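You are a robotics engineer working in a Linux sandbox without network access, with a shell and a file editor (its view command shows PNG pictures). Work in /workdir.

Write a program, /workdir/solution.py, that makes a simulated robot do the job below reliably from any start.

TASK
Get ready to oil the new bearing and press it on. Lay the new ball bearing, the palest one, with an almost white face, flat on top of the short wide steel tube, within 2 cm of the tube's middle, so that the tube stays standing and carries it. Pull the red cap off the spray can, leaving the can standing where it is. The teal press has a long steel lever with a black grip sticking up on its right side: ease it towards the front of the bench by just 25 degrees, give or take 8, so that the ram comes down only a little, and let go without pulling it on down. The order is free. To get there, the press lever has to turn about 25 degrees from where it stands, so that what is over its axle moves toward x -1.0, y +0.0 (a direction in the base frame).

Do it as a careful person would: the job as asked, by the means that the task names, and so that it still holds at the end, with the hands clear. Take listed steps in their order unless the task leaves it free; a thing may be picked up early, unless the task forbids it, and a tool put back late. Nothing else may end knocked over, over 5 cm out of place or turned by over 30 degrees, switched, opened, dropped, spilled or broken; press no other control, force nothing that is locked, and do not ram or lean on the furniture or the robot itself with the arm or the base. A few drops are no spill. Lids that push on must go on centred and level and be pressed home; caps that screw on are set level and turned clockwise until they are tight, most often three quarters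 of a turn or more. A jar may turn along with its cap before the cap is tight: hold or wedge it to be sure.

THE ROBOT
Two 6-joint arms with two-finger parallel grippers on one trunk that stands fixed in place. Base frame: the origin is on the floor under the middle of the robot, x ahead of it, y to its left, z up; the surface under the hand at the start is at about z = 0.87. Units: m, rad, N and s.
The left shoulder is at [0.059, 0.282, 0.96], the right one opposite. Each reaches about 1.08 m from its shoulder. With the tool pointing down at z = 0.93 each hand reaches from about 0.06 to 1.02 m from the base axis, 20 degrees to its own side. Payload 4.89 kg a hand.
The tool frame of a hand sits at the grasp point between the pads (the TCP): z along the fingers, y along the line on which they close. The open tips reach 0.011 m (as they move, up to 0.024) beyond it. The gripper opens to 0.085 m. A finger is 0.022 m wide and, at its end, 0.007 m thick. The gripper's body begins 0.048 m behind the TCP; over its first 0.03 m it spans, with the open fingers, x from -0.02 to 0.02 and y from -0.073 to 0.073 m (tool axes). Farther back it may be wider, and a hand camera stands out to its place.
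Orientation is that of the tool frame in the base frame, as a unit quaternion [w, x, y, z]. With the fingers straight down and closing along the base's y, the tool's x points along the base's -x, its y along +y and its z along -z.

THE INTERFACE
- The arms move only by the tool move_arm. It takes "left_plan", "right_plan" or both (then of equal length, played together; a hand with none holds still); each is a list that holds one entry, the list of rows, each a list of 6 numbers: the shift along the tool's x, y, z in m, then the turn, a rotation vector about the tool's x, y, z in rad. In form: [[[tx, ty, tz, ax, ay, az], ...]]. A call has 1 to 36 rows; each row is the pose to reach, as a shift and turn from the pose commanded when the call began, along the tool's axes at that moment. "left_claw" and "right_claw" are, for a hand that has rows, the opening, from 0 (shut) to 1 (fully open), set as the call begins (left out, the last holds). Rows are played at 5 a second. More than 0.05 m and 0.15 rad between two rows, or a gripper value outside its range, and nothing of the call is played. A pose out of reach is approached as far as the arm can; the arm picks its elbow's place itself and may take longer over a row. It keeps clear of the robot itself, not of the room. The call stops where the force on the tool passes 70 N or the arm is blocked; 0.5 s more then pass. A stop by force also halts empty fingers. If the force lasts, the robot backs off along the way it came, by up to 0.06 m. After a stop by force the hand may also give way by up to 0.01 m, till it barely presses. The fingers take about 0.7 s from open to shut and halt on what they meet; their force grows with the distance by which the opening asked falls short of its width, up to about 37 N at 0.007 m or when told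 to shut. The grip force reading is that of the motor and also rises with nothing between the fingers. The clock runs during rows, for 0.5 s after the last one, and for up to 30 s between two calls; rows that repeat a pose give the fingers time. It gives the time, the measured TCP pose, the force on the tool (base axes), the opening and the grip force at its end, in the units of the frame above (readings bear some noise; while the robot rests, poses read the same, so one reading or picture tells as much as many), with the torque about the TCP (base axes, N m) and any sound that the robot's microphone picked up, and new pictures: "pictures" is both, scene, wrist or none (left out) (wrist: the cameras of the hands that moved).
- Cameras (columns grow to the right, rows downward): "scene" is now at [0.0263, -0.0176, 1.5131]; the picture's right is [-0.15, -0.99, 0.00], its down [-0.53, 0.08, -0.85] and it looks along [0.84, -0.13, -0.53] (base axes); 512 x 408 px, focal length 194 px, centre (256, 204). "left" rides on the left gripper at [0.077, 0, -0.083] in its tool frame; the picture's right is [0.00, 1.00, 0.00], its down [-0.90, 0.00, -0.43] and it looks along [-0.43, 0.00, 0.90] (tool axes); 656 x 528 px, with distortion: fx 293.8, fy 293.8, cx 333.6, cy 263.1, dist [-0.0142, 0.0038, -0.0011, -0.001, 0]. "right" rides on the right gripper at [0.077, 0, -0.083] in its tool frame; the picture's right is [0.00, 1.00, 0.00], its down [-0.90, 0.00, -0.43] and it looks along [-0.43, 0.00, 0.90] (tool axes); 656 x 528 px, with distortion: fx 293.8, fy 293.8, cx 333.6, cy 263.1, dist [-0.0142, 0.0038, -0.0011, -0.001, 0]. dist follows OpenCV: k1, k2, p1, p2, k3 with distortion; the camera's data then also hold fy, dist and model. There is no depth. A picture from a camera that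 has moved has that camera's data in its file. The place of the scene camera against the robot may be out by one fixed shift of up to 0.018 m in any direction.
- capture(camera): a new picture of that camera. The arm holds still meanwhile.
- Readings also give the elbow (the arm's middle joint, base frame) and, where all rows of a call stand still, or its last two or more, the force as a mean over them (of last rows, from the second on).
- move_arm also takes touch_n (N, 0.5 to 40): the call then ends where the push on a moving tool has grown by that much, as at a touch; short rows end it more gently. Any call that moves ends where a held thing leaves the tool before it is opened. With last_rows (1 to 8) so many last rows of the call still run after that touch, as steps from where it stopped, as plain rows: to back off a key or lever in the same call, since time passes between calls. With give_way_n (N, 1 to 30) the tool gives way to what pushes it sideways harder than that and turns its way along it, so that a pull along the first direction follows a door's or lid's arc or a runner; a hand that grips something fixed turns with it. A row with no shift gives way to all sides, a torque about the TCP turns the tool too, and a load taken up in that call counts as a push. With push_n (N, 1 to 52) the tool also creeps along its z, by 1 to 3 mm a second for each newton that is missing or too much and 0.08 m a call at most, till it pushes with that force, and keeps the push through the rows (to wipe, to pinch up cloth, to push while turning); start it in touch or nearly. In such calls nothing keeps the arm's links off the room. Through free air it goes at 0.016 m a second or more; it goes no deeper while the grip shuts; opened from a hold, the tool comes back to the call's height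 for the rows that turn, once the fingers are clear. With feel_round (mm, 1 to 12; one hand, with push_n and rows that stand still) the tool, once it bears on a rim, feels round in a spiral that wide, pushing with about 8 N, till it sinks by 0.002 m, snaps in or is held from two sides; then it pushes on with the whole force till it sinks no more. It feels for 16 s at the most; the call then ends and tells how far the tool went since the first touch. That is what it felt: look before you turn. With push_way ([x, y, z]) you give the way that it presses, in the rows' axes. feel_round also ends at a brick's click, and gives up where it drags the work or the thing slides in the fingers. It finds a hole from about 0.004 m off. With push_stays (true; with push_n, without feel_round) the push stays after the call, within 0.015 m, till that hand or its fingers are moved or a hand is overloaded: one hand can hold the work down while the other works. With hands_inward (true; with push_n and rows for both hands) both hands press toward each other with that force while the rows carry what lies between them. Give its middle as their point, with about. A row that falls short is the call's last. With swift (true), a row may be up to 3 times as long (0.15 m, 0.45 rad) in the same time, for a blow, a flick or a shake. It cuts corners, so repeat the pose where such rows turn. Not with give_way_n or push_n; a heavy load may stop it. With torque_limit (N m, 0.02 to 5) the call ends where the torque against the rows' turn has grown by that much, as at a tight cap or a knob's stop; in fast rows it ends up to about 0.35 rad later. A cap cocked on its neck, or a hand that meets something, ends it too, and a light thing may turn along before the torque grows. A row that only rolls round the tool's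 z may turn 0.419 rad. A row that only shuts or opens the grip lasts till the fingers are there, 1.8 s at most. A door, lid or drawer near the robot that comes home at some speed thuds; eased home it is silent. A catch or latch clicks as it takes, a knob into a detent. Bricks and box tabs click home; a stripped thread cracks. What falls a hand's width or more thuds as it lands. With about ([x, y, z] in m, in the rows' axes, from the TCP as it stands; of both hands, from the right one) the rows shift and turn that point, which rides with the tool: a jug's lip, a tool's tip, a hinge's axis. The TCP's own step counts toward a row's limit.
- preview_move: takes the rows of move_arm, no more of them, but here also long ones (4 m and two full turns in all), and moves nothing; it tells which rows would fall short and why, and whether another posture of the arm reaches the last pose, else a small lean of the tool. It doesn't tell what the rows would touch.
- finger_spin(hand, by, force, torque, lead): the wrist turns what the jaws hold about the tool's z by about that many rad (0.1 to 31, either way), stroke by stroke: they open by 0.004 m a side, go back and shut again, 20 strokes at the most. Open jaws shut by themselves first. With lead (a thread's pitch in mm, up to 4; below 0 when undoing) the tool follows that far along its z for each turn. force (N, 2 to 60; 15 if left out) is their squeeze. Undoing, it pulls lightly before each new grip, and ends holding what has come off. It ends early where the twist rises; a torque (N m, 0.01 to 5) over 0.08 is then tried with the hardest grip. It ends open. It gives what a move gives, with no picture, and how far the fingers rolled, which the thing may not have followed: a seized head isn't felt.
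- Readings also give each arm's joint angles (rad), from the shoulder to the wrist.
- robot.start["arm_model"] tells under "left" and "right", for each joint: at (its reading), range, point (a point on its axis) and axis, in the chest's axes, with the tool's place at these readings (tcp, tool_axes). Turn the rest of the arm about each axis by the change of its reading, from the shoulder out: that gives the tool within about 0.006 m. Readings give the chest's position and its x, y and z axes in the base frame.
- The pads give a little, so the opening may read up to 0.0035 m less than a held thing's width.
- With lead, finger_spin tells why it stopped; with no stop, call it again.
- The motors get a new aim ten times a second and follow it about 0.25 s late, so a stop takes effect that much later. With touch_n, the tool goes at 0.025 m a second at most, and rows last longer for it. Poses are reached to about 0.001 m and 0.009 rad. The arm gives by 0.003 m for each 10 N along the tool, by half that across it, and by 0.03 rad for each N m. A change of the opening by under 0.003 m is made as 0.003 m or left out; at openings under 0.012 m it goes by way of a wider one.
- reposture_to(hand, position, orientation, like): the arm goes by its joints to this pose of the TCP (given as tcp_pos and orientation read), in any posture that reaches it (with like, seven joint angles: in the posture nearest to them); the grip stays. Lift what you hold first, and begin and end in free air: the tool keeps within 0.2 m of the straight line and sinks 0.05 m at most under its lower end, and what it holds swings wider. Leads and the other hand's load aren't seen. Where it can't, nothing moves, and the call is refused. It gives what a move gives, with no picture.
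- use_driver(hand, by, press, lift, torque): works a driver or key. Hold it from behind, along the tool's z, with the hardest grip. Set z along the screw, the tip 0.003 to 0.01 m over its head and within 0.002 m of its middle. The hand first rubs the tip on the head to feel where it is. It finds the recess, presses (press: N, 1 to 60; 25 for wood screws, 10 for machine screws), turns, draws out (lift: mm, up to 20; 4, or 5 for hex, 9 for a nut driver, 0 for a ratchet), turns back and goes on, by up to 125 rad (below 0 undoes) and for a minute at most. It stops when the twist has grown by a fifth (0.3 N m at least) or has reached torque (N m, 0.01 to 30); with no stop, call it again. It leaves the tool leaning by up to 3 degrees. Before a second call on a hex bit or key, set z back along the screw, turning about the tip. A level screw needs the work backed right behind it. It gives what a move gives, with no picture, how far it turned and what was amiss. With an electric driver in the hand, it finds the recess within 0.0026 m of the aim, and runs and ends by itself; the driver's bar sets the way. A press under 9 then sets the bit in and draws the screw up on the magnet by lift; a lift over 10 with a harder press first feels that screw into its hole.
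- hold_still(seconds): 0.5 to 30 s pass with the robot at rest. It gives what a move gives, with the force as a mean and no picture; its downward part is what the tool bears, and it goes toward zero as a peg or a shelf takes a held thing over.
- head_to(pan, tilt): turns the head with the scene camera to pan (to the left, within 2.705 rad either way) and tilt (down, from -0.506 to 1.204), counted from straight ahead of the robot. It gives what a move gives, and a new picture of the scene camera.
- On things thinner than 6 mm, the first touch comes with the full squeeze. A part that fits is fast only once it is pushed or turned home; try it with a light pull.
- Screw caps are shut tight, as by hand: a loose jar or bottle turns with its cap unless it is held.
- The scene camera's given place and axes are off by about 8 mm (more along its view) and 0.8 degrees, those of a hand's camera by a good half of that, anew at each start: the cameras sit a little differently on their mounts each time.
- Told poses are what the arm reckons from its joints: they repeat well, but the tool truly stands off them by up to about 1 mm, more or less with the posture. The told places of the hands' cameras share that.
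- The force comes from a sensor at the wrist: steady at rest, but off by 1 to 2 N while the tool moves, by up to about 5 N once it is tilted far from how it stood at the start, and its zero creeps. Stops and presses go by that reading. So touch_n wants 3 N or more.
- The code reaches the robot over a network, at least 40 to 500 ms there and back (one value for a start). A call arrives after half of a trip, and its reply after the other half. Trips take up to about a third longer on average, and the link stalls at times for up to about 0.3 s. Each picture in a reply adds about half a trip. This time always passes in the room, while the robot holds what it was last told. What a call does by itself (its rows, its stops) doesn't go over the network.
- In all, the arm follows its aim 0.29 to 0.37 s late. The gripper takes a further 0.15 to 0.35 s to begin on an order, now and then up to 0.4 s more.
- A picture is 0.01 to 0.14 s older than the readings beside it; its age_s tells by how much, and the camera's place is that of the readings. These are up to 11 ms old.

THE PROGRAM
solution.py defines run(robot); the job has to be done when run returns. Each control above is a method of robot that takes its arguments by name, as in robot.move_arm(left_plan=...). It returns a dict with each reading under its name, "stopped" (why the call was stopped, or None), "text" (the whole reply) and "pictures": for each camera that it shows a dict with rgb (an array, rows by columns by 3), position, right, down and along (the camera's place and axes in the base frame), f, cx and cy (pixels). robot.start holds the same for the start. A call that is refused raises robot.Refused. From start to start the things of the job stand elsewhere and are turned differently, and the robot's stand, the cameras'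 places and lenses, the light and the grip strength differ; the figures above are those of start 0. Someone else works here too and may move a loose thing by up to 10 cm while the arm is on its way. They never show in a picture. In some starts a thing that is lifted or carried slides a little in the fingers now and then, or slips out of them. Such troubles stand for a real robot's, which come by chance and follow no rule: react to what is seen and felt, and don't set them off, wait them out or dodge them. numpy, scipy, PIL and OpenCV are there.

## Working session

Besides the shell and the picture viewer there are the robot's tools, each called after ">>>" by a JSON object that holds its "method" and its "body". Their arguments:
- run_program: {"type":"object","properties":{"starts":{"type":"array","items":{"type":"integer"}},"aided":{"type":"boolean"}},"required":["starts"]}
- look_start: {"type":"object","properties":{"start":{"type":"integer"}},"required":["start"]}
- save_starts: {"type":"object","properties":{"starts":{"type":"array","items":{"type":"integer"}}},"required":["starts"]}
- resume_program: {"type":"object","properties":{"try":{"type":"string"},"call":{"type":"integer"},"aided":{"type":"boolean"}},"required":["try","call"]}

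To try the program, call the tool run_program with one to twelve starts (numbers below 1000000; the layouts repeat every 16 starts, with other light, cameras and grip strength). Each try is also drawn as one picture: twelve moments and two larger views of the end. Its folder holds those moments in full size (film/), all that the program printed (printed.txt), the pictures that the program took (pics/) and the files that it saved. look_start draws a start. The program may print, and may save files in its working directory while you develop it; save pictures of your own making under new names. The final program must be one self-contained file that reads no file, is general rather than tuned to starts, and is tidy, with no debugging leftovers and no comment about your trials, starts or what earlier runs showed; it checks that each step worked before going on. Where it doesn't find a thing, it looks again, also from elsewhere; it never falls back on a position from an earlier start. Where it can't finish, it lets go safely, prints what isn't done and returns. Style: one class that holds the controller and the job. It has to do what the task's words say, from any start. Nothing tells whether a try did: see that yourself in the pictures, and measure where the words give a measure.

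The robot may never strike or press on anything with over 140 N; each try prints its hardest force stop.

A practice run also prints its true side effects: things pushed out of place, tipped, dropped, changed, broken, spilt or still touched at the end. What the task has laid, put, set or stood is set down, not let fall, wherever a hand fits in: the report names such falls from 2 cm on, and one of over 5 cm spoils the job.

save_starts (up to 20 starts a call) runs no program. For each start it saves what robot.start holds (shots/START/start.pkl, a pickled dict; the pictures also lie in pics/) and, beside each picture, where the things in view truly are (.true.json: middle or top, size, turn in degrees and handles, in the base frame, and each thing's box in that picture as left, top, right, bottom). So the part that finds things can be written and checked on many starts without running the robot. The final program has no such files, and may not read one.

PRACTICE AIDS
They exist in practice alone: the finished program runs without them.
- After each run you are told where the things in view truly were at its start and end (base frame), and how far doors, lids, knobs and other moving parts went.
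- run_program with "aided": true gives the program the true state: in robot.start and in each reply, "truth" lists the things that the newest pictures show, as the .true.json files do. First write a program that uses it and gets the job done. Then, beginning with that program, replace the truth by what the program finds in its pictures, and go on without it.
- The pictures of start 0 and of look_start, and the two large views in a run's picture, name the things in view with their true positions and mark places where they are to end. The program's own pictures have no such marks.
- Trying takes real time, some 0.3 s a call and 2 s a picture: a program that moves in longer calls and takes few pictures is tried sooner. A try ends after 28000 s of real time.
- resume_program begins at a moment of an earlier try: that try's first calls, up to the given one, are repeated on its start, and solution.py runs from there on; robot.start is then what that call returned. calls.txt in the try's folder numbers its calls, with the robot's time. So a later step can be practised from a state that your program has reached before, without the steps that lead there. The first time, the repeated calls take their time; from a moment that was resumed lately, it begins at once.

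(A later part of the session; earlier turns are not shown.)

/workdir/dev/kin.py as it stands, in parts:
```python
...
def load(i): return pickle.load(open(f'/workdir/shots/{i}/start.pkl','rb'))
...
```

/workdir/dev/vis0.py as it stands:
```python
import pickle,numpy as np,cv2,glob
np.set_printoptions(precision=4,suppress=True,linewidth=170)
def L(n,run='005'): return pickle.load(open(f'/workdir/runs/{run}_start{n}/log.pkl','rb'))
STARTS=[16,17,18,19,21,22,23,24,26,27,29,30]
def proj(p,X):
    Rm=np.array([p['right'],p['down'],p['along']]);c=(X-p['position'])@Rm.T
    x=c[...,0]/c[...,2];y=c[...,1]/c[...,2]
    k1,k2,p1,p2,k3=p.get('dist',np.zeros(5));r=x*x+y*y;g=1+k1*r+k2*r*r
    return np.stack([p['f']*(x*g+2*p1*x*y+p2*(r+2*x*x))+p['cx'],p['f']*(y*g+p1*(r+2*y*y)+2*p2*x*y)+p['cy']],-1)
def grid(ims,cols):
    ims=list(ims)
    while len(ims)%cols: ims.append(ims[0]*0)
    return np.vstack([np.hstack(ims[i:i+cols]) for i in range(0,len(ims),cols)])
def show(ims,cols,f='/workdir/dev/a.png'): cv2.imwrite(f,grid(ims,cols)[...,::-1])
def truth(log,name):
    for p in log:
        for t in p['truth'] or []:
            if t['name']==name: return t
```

View /workdir/dev/a.png

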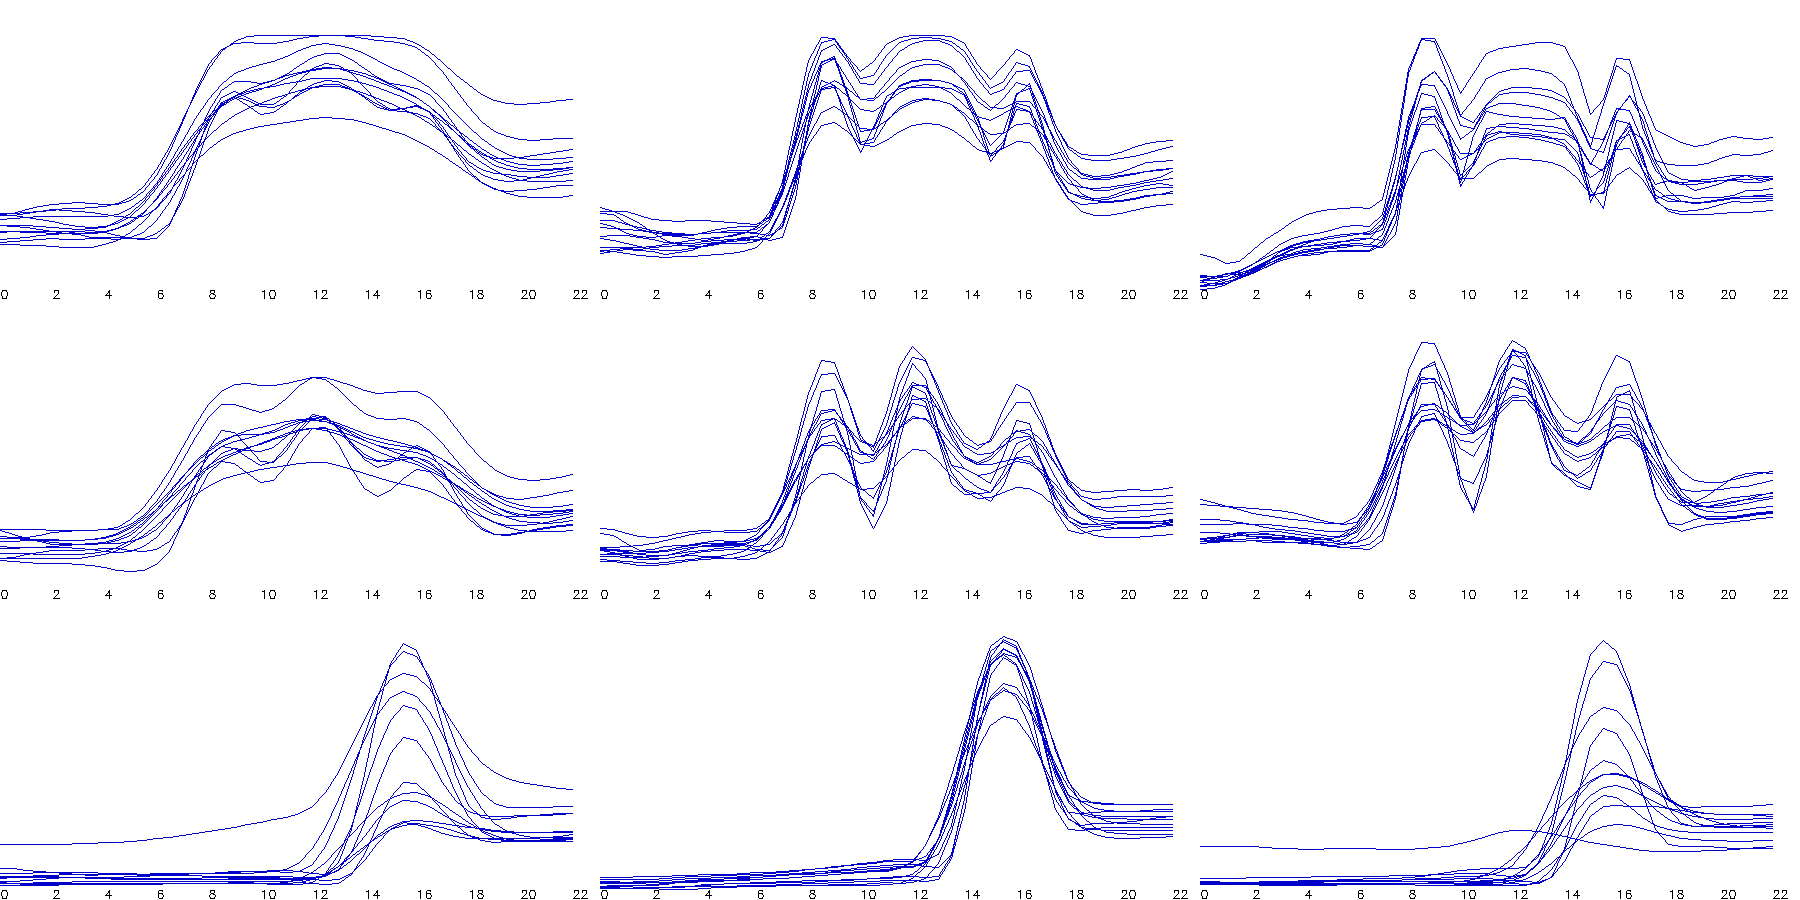

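```bash
cd /workdir/dev; cat > v3.py <<'E'
from cal0 import *
import kin
pics=[(i,kin.load(i)['pictures']['scene']) for i in range(16)]+[(n,[p for p in L(n) if p['cam']=='scene'][0]) for n in STARTS]
import json
out=[]
for i,p in pics:
    tr=[t for c in('scene','left','right') for t in json.load(open(f'/workdir/shots/{i%16}/pics/000_{c}.true.json'))['things'] if t['name']=='press lever'][0]
    f=cv2.GaussianBlur(p['rgb'].astype(np.float32),(0,0),1)
    pale=f[f.min(2)>.6*f.max(2)];pale=pale[pale.mean(1)>60]
    w=np.median(pale/pale.mean(1)[:,None],0);f=f/w
    r,g,b=f.transpose(2,0,1)
    m=((g-r)>.2*g+2)&(abs(b-g)<.7*(g-r))&(g<130)
    m=cv2.morphologyEx(m.astype(np.uint8),cv2.MORPH_OPEN,np.ones((2,2),np.uint8));m=cv2.morphologyEx(m,cv2.MORPH_CLOSE,np.ones((7,7),np.uint8))
    k,lab,st,_=cv2.connectedComponentsWithStats(m);o=[]
    for j in range(1,k):
        if st[j,4]<100: continue
        v,u=np.nonzero(lab==j);lo=v>v.max()-8
        d=p['along']+p['right']*(u[lo].mean()-p['cx'])/p['f']+p['down']*(v.max()-p['cy'])/p['f']
        X=p['position']+d*(.87-p['position'][2])/d[2]
        o.append((int(st[j,4]),(X-tr['pivot'])[:2].round(3).tolist()))
    print(i,w.round(2),sorted(o)[::-1])
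    im=p['rgb'].copy();im[m>0]=(255,0,255);out.append(cv2.resize(im,(256,204)))
show(out,7)
E
python3 v3.py
```

```text
0 [1.1  1.02 0.89] [(297, [1.978, 2.876]), (288, [0.554, -0.125]), (246, [-0.047, 0.113])]
1 [1.06 1.01 0.93] [(678, [-0.068, 0.124]), (445, [0.792, -0.238]), (368, [1.881, -1.859]), (262, [1.825, 2.567])]
2 [1.04 1.01 0.95] [(520, [0.691, -0.175]), (491, [-0.063, 0.125]), (151, [2.085, -1.946]), (137, [3.571, -3.124]), (117, [-227.316, 140.343]), (102, [-0.081, 0.027])]
3 [1.13 1.   0.88] [(672, [3.622, 4.18]), (431, [-0.014, 0.143]), (371, [2.847, -2.463]), (261, [0.984, -0.271]), (128, [-24.184, 14.433])]
4 [1.04 1.01 0.94] [(423, [1.692, 2.568]), (325, [0.731, -0.237]), (291, [-0.088, 0.147]), (106, [1.588, -1.414])]
5 [1.05 1.01 0.95] [(1498, [2.688, -2.651]), (854, [-0.042, 0.118]), (229, [3.024, 3.765])]
6 [1.04 0.97 0.99] [(1276, [-0.045, 0.105]), (303, [2.371, 3.11]), (110, [-0.018, -0.001])]
7 [1.19 0.98 0.83] [(767, [2.213, -1.854]), (699, [2.43, 3.107]), (294, [53.027, 33.294]), (172, [35.481, -19.554]), (145, [1.195, -0.375])]
8 [1.1 1.  0.9] [(1524, [1.936, -2.008]), (1184, [0.119, 0.048]), (830, [1.869, 2.624]), (320, [21.193, 13.675]), (288, [25.249, -15.72]), (124, [-0.041, 0.115])]
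9 [1.03 1.02 0.95] [(1056, [-0.07, 0.125]), (217, [1.875, 2.472])]
10 [1.06 1.01 0.93] [(1578, [2.145, -1.782]), (688, [2.121, 2.887]), (386, [0.922, -0.287]), (369, [-0.033, 0.127]), (271, [26.991, 17.638]), (160, [91.801, -53.599])]
11 [1.09 1.   0.91] [(548, [0.12, 0.038]), (374, [0.899, -0.3]), (216, [2.315, 2.926]), (184, [2.213, -2.177]), (110, [-289.186, 194.353])]
12 [1.09 1.   0.91] [(2167, [1.931, 2.683]), (1342, [2.176, -1.93]), (753, [-0.033, 0.131]), (283, [18.183, 12.053]), (209, [28.404, -15.98])]
13 [1.1  1.02 0.89] [(365, [-0.04, 0.129]), (348, [2.067, 2.78]), (332, [0.926, -0.309])]
14 [1.08 1.03 0.89] [(1195, [1.932, -1.736]), (791, [1.831, 2.773]), (217, [-0.054, 0.124])]
15 [1.07 1.01 0.92] [(630, [-0.019, 0.1]), (119, [2.74, -2.551])]
16 [1.05 1.03 0.92] [(662, [-0.056, 0.122]), (372, [2.172, 2.774]), (144, [2.094, -1.78])]
17 [1.05 1.02 0.93] [(973, [-0.035, 0.119]), (247, [2.393, 3.066]), (106, [2.316, -2.192])]
18 [1.01 1.01 0.98] [(1193, [-0.082, 0.114]), (229, [2.387, 2.922]), (165, [-0.09, 0.022]), (131, [2.128, -1.874])]
19 [1.07 1.   0.93] [(667, [-0.03, 0.13]), (345, [2.429, 3.132])]
21 [1.07 1.   0.93] [(330, [0.972, -0.351]), (237, [-0.036, 0.117]), (225, [2.209, 2.749]), (142, [2.36, -2.167])]
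22 [1.05 1.01 0.95] [(749, [-0.075, 0.118]), (143, [1.942, -1.875])]
23 [1.05 1.01 0.94] [(1750, [2.231, -2.165]), (852, [-0.048, 0.107]), (563, [2.204, 2.853]), (290, [39.349, 23.649]), (235, [56.953, -35.925])]
24 [1.07 1.01 0.92] [(1078, [-0.022, 0.125]), (442, [1.959, 2.705]), (230, [2.195, -1.97]), (173, [130.508, -80.041])]
26 [1.14 1.02 0.85] [(548, [1.932, 2.559]), (272, [0.909, -0.275]), (247, [-0.046, 0.146]), (218, [1.904, -1.541])]
27 [1.04 1.01 0.95] [(982, [-0.029, 0.114])]
29 [1.08 1.02 0.9 ] [(1970, [2.099, 2.986]), (1808, [1.921, -1.972]), (450, [0.699, -0.228]), (449, [-0.084, 0.123]), (106, [54.482, -37.017])]
30 [1.02 1.01 0.97] [(315, [-0.087, 0.113]), (210, [0.823, -0.321])]
```

View /workdir/dev/a.png

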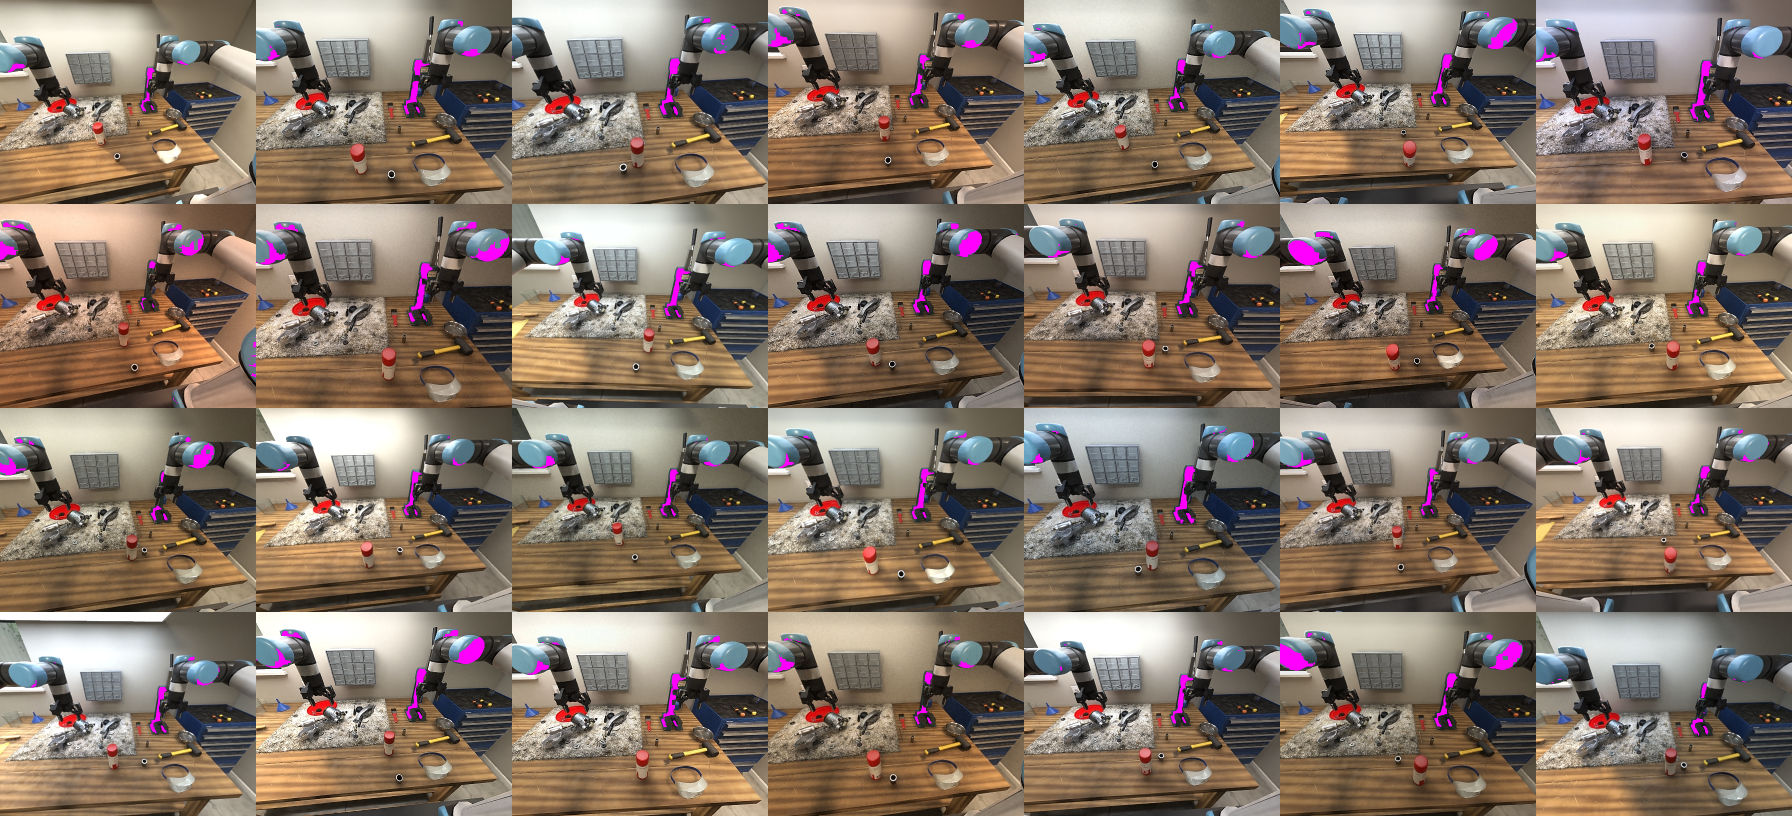

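```bash
cd /workdir && ls . dev runs && cat dev/base.py && cat dev/cal0.py
```

```text
.:
dev
pics
runs
shots
solution.py
start0

dev:
a.png
b.png
base.py
c.png
cal.pkl
cal0.py
e1.py
e2.py
e3.py
k2.py
kin.py
mont.py
sc0.png
sc1.png
summ.py
v1.py
v2.py
v3.py
vis0.py

runs:
002_start0
003_start0
004_start0
005_start16
005_start17
005_start18
005_start19
005_start21
005_start22
005_start23
005_start24
005_start26
005_start27
005_start29
005_start30
import pickle
import numpy as np
import cv2
from scipy.spatial.transform import Rotation as Rot
np.set_printoptions(precision=4,suppress=True,linewidth=150)
def aim(z,xh):
    z=np.array(z,float);z/=np.linalg.norm(z);x=np.array(xh,float);x-=z*(x@z);x/=np.linalg.norm(x)
    return np.c_[x,np.cross(z,x),z]
def down(yaw=0,tilt=0):
    return Rot.from_euler('z',yaw,degrees=True).as_matrix()@Rot.from_euler('y',-tilt,degrees=True).as_matrix()@np.diag([-1.,1,-1])
class B:
    def __init__(s,robot):
        s.r=robot;s.last=robot.start;s.log=[];s.model=robot.start.get('arm_model');s.truth={}
        s.note(robot.start)
    def note(s,r):
        if 'left_tcp_pos' in r: s.last=r
        tr=r.get('truth') or []
        if isinstance(tr,dict): tr=tr.get('things',[])
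        for t in tr: s.truth[t['name']]=t
        return r
    def pose(s,h):
        q=s.last[h+'_orientation']
        return np.array(s.last[h+'_tcp_pos']),Rot.from_quat([q[1],q[2],q[3],q[0]]).as_matrix()
    def fk(s,h,q):
        m=s.model[h];chest=np.array(s.last['chest position'])
        R=np.eye(3);t=np.zeros(3);pts=[];axs=[]
        for j in range(7):
            p=np.array(m['point'][j]);a=np.array(m['axis'][j],float)
            pts.append(R@p+t+chest);axs.append(R@a)
            if a.any():
                Rj=Rot.from_rotvec(a/np.linalg.norm(a)*(q[j]-m['at'][j])).as_matrix()
                t=t+R@(p-Rj@p);R=R@Rj
        return R@np.array(m['tcp'])+t+chest,R@np.array(m['tool_axes']).T,np.array(pts),np.array(axs)
    def ik(s,h,p,R,q0):
        q=np.array(q0,float);rg=np.array(s.model[h]['range'])
        for _ in range(150):
            pp,RR,pts,axs=s.fk(h,q)
            e=np.r_[p-pp,.3*Rot.from_matrix(R@RR.T).as_rotvec()]
            if np.linalg.norm(e)<2e-4:return q
            J=np.vstack([np.cross(axs,pp-pts).T,.3*axs.T])
            d=J.T@np.linalg.solve(J@J.T+1e-4*np.eye(6),e)
            q=np.clip(q+d*min(1,.3/np.abs(d).max()),rg[:,0],rg[:,1])
    def line(s,h,p,R=None,step=.04,turn=.13):
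        p0,R0=s.pose(h);R=R0 if R is None else R;p=np.array(p,float)
        rv=Rot.from_matrix(R0.T@R).as_rotvec()
        n=max(1,int(np.ceil(max(np.linalg.norm(p-p0)/step,np.linalg.norm(rv)/turn))))
        return [(p0+(p-p0)*k/n,R0@Rot.from_rotvec(rv*k/n).as_matrix()) for k in range(1,n+1)]
    def jline(s,h,q1):
        q0=np.array(s.last[h+'_joint angles']);n=2
        while True:
            P=[s.fk(h,q0+(q1-q0)*k/n)[:2] for k in range(n+1)]
            if all(np.linalg.norm(a[0]-b[0])<.04 and Rot.from_matrix(a[1].T@b[1]).magnitude()<.13 for a,b in zip(P,P[1:])): return P[1:]
            n+=1
    def follow(s,paths,**kw):
        n=max(map(len,paths.values()))
        for a in range(0,n,36):
            args=dict(kw)
            for h,P in paths.items():
                p0,R0=s.pose(h)
                args[h+'_plan']=[[ [*map(float,R0.T@(p-p0)),*map(float,Rot.from_matrix(R0.T@R).as_rotvec())] for p,R in [P[min(k,len(P)-1)] for k in range(a,min(n,a+36))]]]
            r=s.note(s.r.move_arm(**args))
            for h,P in paths.items():
                p,R=s.pose(h)
                print(f"t{r['time']:.1f}",h,p,'err',np.linalg.norm(p-P[-1][0]).round(4),round(Rot.from_matrix(R.T@P[-1][1]).magnitude(),3),'F',r[h+'_ft_force'],'M',r[h+'_moment'],'gap',r[h+'_finger_gap'],r[h+'_grip_force'],'q',r[h+'_joint angles'],r['stopped'])
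            if r['stopped']: print(r['text']);break
        return r
    def go(s,h,p,R=None,step=.04,claw=None,**kw):
        if claw is not None: kw[h+'_claw']=claw
        return s.follow({h:s.line(h,p,R,step)},**kw)
    def claw(s,h,c,n=1):
        r=s.note(s.r.move_arm(**{h+'_plan':[[[0]*6]*n],h+'_claw':c}))
        print(f"t{r['time']:.1f}",'claw',h,s.pose(h)[0],r[h+'_finger_gap'],r[h+'_grip_force'],'F',r['left_ft_force'],r['right_ft_force'],r['stopped'])
        return r
    def snap(s,c,tag=''):
        r=s.r.capture(camera=c);s.note(r)
        pic=dict(r['pictures'][c]);pic['cam']=c;pic['tag']=tag;pic['truth']=r.get('truth')
        if c!='scene':pic['tool']=s.pose(c)
        s.log.append(pic);return pic
    def save(s):
        pickle.dump(s.log,open('log.pkl','wb'))
from vis0 import *
from scipy.spatial.transform import Rotation as Rot
from scipy.optimize import least_squares
def fixed(p,c):
    A=np.array([p['right'],p['down'],p['along']]);q=dict(p)
    q['position']=p['position']+A.T@c[:3];q['right'],q['down'],q['along']=Rot.from_rotvec(c[3:6]).as_matrix()@A
    return q
def handmask(p,gap=.085):
    t,R=p['tool'];m=np.full(p['rgb'].shape[:2],255,np.uint8)
    for s in(1,-1):
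        P=[(x,s*y,z) for x,y,z in[(a*.016,b,.03) for a in(1,-1) for b in(gap/2-.006,gap/2+.018)]+[(a*.024,b,-.03) for a in(1,-1) for b in(gap/2-.012,gap/2+.04)]+[(a*.024,b,-.07) for a in(1,-1) for b in(.01,.08)]]
        cv2.fillConvexPoly(m,cv2.convexHull(proj(p,t+np.array(P)@R.T).astype(np.int32)),0)
    m[450:]=0
    return m
def ortho(p,c,half,z,res,mask=None):
    a=np.arange(-half,half,res);X=np.stack(np.broadcast_arrays(c[0]+a[:,None],c[1]+a[None,:],z),-1)
    m=proj(p,X).astype(np.float32)
    front=(X-p['position'])@p['along']>.02
    m[~front]=-99
    im=cv2.remap(p['rgb'],m,None,cv2.INTER_CUBIC)
    ok=cv2.remap(handmask(p) if mask is None else mask,m,None,cv2.INTER_NEAREST)>0
    return im,ok,X
def matches(views,c,z=.875,res=.0012,half=.3):
    O=[]
    for p in views:
        im,ok,X=ortho(p,c,half,z,res);g=cv2.cvtColor(im,cv2.COLOR_RGB2GRAY).astype(np.float32)
        g=cv2.GaussianBlur(g,(0,0),1.0);h=g-cv2.GaussianBlur(g,(0,0),8);h/=np.sqrt(cv2.GaussianBlur(h*h,(0,0),12))+3
        O.append((np.clip(128+45*h,0,255).astype(np.uint8),cv2.erode(ok.astype(np.uint8),np.ones((25,25),np.uint8))))
    out=[]
    for i in range(len(O)):
        for j in range(i):
            (a,ma),(b,mb)=O[i],O[j]
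            f=cv2.goodFeaturesToTrack(a,300,.1,10,mask=ma&mb,blockSize=9)
            if f is None: continue
            for u,v in f[:,0].astype(int):
                w,r=10,14
                if min(u,v)<w+r or max(u,v)>=len(a)-w-r: continue
                s=cv2.matchTemplate(b[v-w-r:v+w+r+1,u-w-r:u+w+r+1],a[v-w:v+w+1,u-w:u+w+1],cv2.TM_CCOEFF_NORMED)
                _,best,_,(k,l)=cv2.minMaxLoc(s)
                if best<.7 or not(0<k<2*r and 0<l<2*r):continue
                du=(s[l,k+1]-s[l,k-1])/(2*(2*best-s[l,k+1]-s[l,k-1])+1e-9);dv=(s[l+1,k]-s[l-1,k])/(2*(2*best-s[l+1,k]-s[l-1,k])+1e-9)
                s[max(0,l-3):l+4,max(0,k-3):k+4]=0
                if s.max()>best-.15: continue
                out.append((i,j,X[v,u],X[v,u]+res*np.array([l+dv-r,k+du-r,0])))
    return out
def calib(views,c,flat=False):
    M=matches(views,c)
    I=np.array([m[0] for m in M]);J=np.array([m[1] for m in M])
    P=np.array([p['position'] for p in views]);A=np.array([[p['right'],p['down'],p['along']] for p in views])
    def local(K,X):
        d=np.einsum('nij,nj->ni',A[K],X-P[K]);return d/np.linalg.norm(d,axis=1)[:,None]
    a=local(I,np.array([m[2] for m in M]));b=local(J,np.array([m[3] for m in M]))
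    def rays(x):
        Q=Rot.from_rotvec(x[3:6]).as_matrix()
        O=P+x[:3]@A;B=Q@A
        return O[I],np.einsum('ni,nij->nj',a,B[I]),O[J],np.einsum('ni,nij->nj',b,B[J])
    def res(x):
        o1,d1,o2,d2=rays(x);n=np.cross(d1,d2);n/=np.linalg.norm(n,axis=1)[:,None]
        return np.r_[((o1-o2)*n).sum(1)/.0004,x[:3]/.005*4,x[3:6]/.008*4]
    x=least_squares(res,np.zeros(6),loss='soft_l1',x_scale=.005).x
    x=least_squares(res,x,loss='cauchy',x_scale=.005).x
    o1,d1,o2,d2=rays(x);n=np.cross(d1,d2);t=(np.cross(o2-o1,d2)*n).sum(1)/(n*n).sum(1)
    X=o1+t[:,None]*d1
    return x,X,res(x)[:-6],len(M)
if __name__=='__main__':
  import time
  C={}
  for n in STARTS:
    log=L(n)
    for h,c in(('left',(.62,.36)),('right',(.6,0))):
        V=[p for p in log if p['cam']==h and p['tag'] in('start','cal')]
        t=time.time();x,X,r,k=calib(V,c);C[n,h]=x
        print(n,h,k,(x[:3]*1000).round(1),np.degrees(x[3:]).round(2),'res',np.median(abs(r)).round(2),'z',np.percentile(X[:,2],[10,25,50,75]),round(time.time()-t,1))
  pickle.dump(C,open('cal.pkl','wb'))
```

```bash
cd /workdir && cat dev/e1.py dev/e2.py dev/e3.py dev/vis0.py dev/kin.py
```

```text
def run(robot):
    b=B(robot)
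    print(type(robot.start['truth']))
    T=b.truth
    r=robot.capture(camera='left');print(r.keys());print(r['text'])
    bp=np.array(T['new bearing']['centre'])
    # calibration views
    for (pl,yl),(pr,yr) in [(([.48,.3,1.17],0),([.42,-.12,1.2],0)),(([.5,.35,1.12],60),([.42,-.2,1.15],70)),(([.5,.3,1.12],-60),([.45,-.2,1.15],-50))]:
        b.follow({'left':b.line('left',pl,down(yl)),'right':b.line('right',pr,down(yr))})
        b.snap('left','cal');b.snap('right','cal')
    b.follow({'left':b.line('left',[bp[0],bp[1],1.0],down(0)),'right':b.line('right',[.5,-.3,1.25],down(0))})
    b.snap('left','hover')
    b.follow({'left':b.line('left',[bp[0],bp[1],.94],down(0)),'right':b.line('right',[.6,-.4,1.4],down(0,65))})
    b.snap('left','hover');b.snap('right','lever');b.snap('scene')
    b.go('right',[.62,-.55,1.4],down(20,65));b.snap('right','lever');b.snap('scene')
    hp=np.array(T['press lever']['handles'][0])
    b.go('right',hp-[.15,0,0],down(0,90));b.snap('right','lever')
    b.go('right',hp-[.06,0,0],down(0,90));b.snap('right','lever')
    b.go('right',hp,down(0,90),touch_n=8,claw=.6);b.snap('right','lever');b.snap('scene')
    b.claw('right',0)
    pv=np.array(T['press lever']['pivot'])
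    p0,R0=b.pose('right')
    for a in range(5,26,5):
        Q=Rot.from_euler('y',-a,degrees=True).as_matrix()
        b.go('right',pv+Q@(p0-pv),R0,step=.006)
    b.snap('right','pulled');print(b.truth['press lever'])
    b.claw('right',.8);b.snap('right','released');print(b.truth['press lever'])
    b.go('right',b.pose('right')[0]-[.12,0,0]);b.snap('right','released');print(b.truth['press lever'])
    b.go('right',[.62,-.55,1.4],down(20,65));b.snap('right','lever');b.snap('scene');print(b.truth['press lever'])
    b.save()
def side(psi,th):
    a,t=np.radians([psi,th]);return aim([np.cos(a)*np.cos(t),np.sin(a)*np.cos(t),-np.sin(t)],[0,0,-1])
def run(robot):
    b=B(robot);T=b.truth
    can=np.array(T['penetrating oil can']['centre']);tube=np.array(T['wide drift tube']['centre']);bp=np.array(T['new bearing']['centre'])
    psi=-110;R=side(psi,25);d=np.array([np.cos(np.radians(psi)),np.sin(np.radians(psi)),0])
    g=np.r_[can[:2],.962]-d*.005
    pre=g-d*.11+[0,0,.03]
    hi=pre+[0,0,.15]
    q=b.ik('left',hi,R,[.2,.3,0,2,2.2,.45,-1.6]);print(q)
    b.follow({'left':b.jline('left',q)})
    b.go('left',pre,R);b.snap('left','pre')
    Rr=down(psi+180)
    b.go('right',np.r_[can[:2],1.16],Rr);b.snap('right','over');b.snap('scene')
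    b.go('left',g-d*.06,R);b.snap('left','pre')
    b.go('left',g,R,touch_n=5);b.snap('left','at');b.snap('right','over')
    b.claw('left',0);b.snap('left','held');b.snap('right','held');print(T['penetrating oil can'])
    b.go('right',np.r_[can[:2],1.08],Rr);b.snap('right','over')
    b.go('right',np.r_[can[:2],1.028],Rr,touch_n=5);b.snap('right','at');b.snap('scene')
    b.claw('right',0);b.snap('right','held');b.snap('left','held')
    for k in range(10):
        b.note(robot.move_arm(right_plan=[[[0,0,-.003,0,0,0]]]));r=b.last
        print(k,r['right_tcp_pos'],r['left_tcp_pos'],r['right_ft_force'],r['left_ft_force'],r['right_finger_gap'],r['stopped'],r.get('sound'),[l for l in r['text'].split('\n') if 'sound' in l or 'heard' in l])
    b.go('right',np.r_[can[:2],1.11],Rr,step=.01);b.snap('right','off');b.snap('left','off');print(T['penetrating oil can'],T['lid'])
    b.note(robot.hold_still(seconds=1));print(b.last['text'])
    b.claw('left',1);b.go('left',g-d*.06,R,step=.02);b.go('left',pre,R);b.snap('left','pre');b.go('left',hi,R)
    spot=np.array([.38,-.13])
    b.go('right',np.r_[spot,1.11],Rr);b.snap('right','carry');b.go('right',np.r_[spot,.92],Rr);b.snap('right','carry')
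    b.go('right',np.r_[spot,.885],Rr,step=.003,touch_n=3);print(b.last['text'])
    b.claw('right',1);b.go('right',np.r_[spot,1.1],Rr);b.snap('right','set');print(T['lid'])
    b.go('right',[.45,-.3,1.2],down(0))
    q=b.ik('left',np.r_[bp[:2],1.1],down(0),robot.start['left_joint angles'])
    b.follow({'left':b.jline('left',q)});b.snap('left','hover')
    b.go('left',np.r_[bp[:2],.96],down(0),claw=.65);b.snap('left','hover');print(T['new bearing'])
    b.go('left',np.r_[bp[:2],.92],down(0));b.snap('left','hover')
    b.go('left',np.r_[bp[:2],.88],down(0),step=.003,touch_n=4)
    p=b.pose('left')[0]
    b.go('left',p+[0,0,.004],down(0));b.snap('left','at')
    b.claw('left',0);b.snap('left','held')
    b.go('left',p+[0,0,.05],down(0));b.snap('left','held');print(T['new bearing'],b.pose('left')[0])
    off=np.array(T['new bearing']['centre'])-b.pose('left')[0]
    b.go('left',[.37,.35,.96],down(0));b.snap('left','held')
    b.go('left',np.r_[tube[:2],.96]-[off[0],off[1],0],down(0));b.snap('left','held');print(T['new bearing'],T['wide drift tube'])
    b.go('left',np.r_[tube[:2],.93]-off,down(0));b.snap('left','held')
    b.go('left',np.r_[tube[:2],.905]-off,down(0),step=.002,touch_n=3);b.snap('left','placed');print(T['new bearing'],T['wide drift tube'])
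    b.claw('left',.6);b.snap('left','placed')
    b.go('left',np.r_[tube[:2],1.0],down(0));b.snap('left','placed');print(T['new bearing'],T['wide drift tube'])
    b.save()
def side(psi,th):
    a,t=np.radians([psi,th]);return aim([np.cos(a)*np.cos(t),np.sin(a)*np.cos(t),-np.sin(t)],[0,0,-1])
CAM=np.array([.077,0,-.083]);SIGHT=np.array([-.33,0,.944])
def look(target,R,d): return np.array(target)-R@(CAM+SIGHT*d),R
def run(robot):
    b=B(robot);T=b.truth
    _p=print
    for h in('left','right','scene'):
        pic=dict(robot.start['pictures'][h]);pic.update(cam=h,tag='start',truth=robot.start['truth'],tool=b.pose(h) if h!='scene' else None);b.log.append(pic)
    def mv(**t):
        P={h:b.line(h,*v) for h,v in t.items()}
        n=max(map(len,P.values()))
        b.follow({h:p+[p[-1]]*(n+2-len(p)) for h,p in P.items()})
    for yaw,tilt in((55,8),(-55,8),(0,-22)):
        mv(left=look([.62,.36,.87],down(yaw,tilt),.36),right=look([.52,-.04,.87],down(yaw,tilt),.42))
        b.snap('left','cal');b.snap('right','cal')
    bp=np.array(T['new bearing']['centre'])
    mv(left=(np.r_[bp[:2],1.03],down(0)),right=([.36,-.04,1.25],down(0)))
    b.snap('left','hover');b.snap('right','survey')
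    can=np.array(T['penetrating oil can']['centre']);tube=np.array(T['wide drift tube']['centre']);bp=np.array(T['new bearing']['centre'])
    mv(left=(np.r_[bp[:2],.94],down(0)),right=(np.r_[can[:2],1.13],down(70)))
    b.snap('left','hover');b.snap('right','can')
    mv(left=([.5,.35,1.2],down(0)),right=(np.r_[tube[:2],1.1],down(0)))
    b.snap('right','tube')
    mv(right=([.5,-.3,1.3],down(0,30)))
    pv=np.array(T['press lever']['pivot'])
    tg=pv+[.04,0,.2]
    mv(right=look(tg,down(-14,72),.36));b.snap('right','lever');b.snap('scene')
    mv(right=look(tg,down(14,72),.36));b.snap('right','lever')
    if abs(can[0]-.512)<.001:
        mv(right=([.5,-.3,1.3],down(0,30)))
        q=b.ik('left',np.array([.45,.15,1.2]),side(-100,25),[.2,.3,0,2,2.2,.45,-1.6]);b.follow({'left':b.jline('left',q)})
        for yaw in(-10,80,-100):
            mv(right=([.42,-.1,1.1],down(yaw)));b.snap('left','hand');b.log[-1]['other']=b.pose('right')
    b.save()
import pickle,numpy as np,cv2,glob
np.set_printoptions(precision=4,suppress=True,linewidth=170)
def L(n,run='005'): return pickle.load(open(f'/workdir/runs/{run}_start{n}/log.pkl','rb'))
STARTS=[16,17,18,19,21,22,23,24,26,27,29,30]
def proj(p,X):
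    Rm=np.array([p['right'],p['down'],p['along']]);c=(X-p['position'])@Rm.T
    x=c[...,0]/c[...,2];y=c[...,1]/c[...,2]
    k1,k2,p1,p2,k3=p.get('dist',np.zeros(5));r=x*x+y*y;g=1+k1*r+k2*r*r
    return np.stack([p['f']*(x*g+2*p1*x*y+p2*(r+2*x*x))+p['cx'],p['f']*(y*g+p1*(r+2*y*y)+2*p2*x*y)+p['cy']],-1)
def grid(ims,cols):
    ims=list(ims)
    while len(ims)%cols: ims.append(ims[0]*0)
    return np.vstack([np.hstack(ims[i:i+cols]) for i in range(0,len(ims),cols)])
def show(ims,cols,f='/workdir/dev/a.png'): cv2.imwrite(f,grid(ims,cols)[...,::-1])
def truth(log,name):
    for p in log:
        for t in p['truth'] or []:
            if t['name']==name: return t
import pickle, numpy as np
from scipy.spatial.transform import Rotation as Rot
def quat(q): return Rot.from_quat([q[1],q[2],q[3],q[0]]).as_matrix()
def load(i): return pickle.load(open(f'/workdir/shots/{i}/start.pkl','rb'))
def fk(m,q,chest=np.array([0,0,.96])):
    R=np.eye(3);t=np.zeros(3);pts=[];axs=[]
    for j in range(7):
        p=np.array(m['point'][j]);a=np.array(m['axis'][j],float)
        pts.append(R@p+t+chest);axs.append(R@a)
        if a.any():
            Rj=Rot.from_rotvec(a/np.linalg.norm(a)*(q[j]-m['at'][j])).as_matrix()
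            t=t+R@(p-Rj@p);R=R@Rj
    return R@np.array(m['tcp'])+t+chest,R@np.array(m['tool_axes']).T,np.array(pts),np.array(axs)
def ik(m,p,R,q0):
    q=np.array(q0,float);rg=np.array(m['range'])
    for _ in range(150):
        pp,RR,pts,axs=fk(m,q)
        e=np.r_[p-pp,.3*Rot.from_matrix(R@RR.T).as_rotvec()]
        if np.linalg.norm(e)<2e-4:return q
        J=np.vstack([np.cross(axs,pp-pts).T,.3*axs.T])
        d=J.T@np.linalg.solve(J@J.T+1e-4*np.eye(6),e)
        q=np.clip(q+d*min(1,.3/np.abs(d).max()),rg[:,0],rg[:,1])
    return None
def aim(z,xh):
    z=np.array(z,float);z/=np.linalg.norm(z);x=np.array(xh,float);x-=z*(x@z);x/=np.linalg.norm(x)
    return np.c_[x,np.cross(z,x),z]
if __name__=='__main__':
    np.set_printoptions(precision=3,suppress=True,linewidth=150)
    for i in range(16):
        s=load(i);o=[]
        for h in('left','right'):
            R=quat(s[h+'_orientation']);p=s['pictures'][h]
            o+=[R.T@(p['position']-s[h+'_tcp_pos']),R.T@p['along'],p['cx'],p['cy']]
        print(i,*o)
    s=load(0);m=s['arm_model']['right']
    for P in([.962,-.428,1.505],[.912,-.478,1.505],[.82,-.428,1.52],[.7,-.428,1.5]):
      for pitch in(-20,0,20):
        for xh in([0,0,-1],[0,0,1],[0,.17,1],[0,-.17,1]):
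            a=np.radians(pitch);R=aim([np.cos(a),0,np.sin(a)],xh)
            sols=set()
            for seed in([0,.3,0,.8,2.6,1.57,0],[0,.3,0,.8,2.6,1.57,2.8],[0,.3,0,.8,2.6,1.57,-2.8],[0,.3,0,.8,-.5,-1.57,0]):
                q=ik(m,np.array(P),R,seed)
                if q is not None: sols.add(tuple(q.round(2).tolist()))
            print(P,pitch,xh,sols)
```

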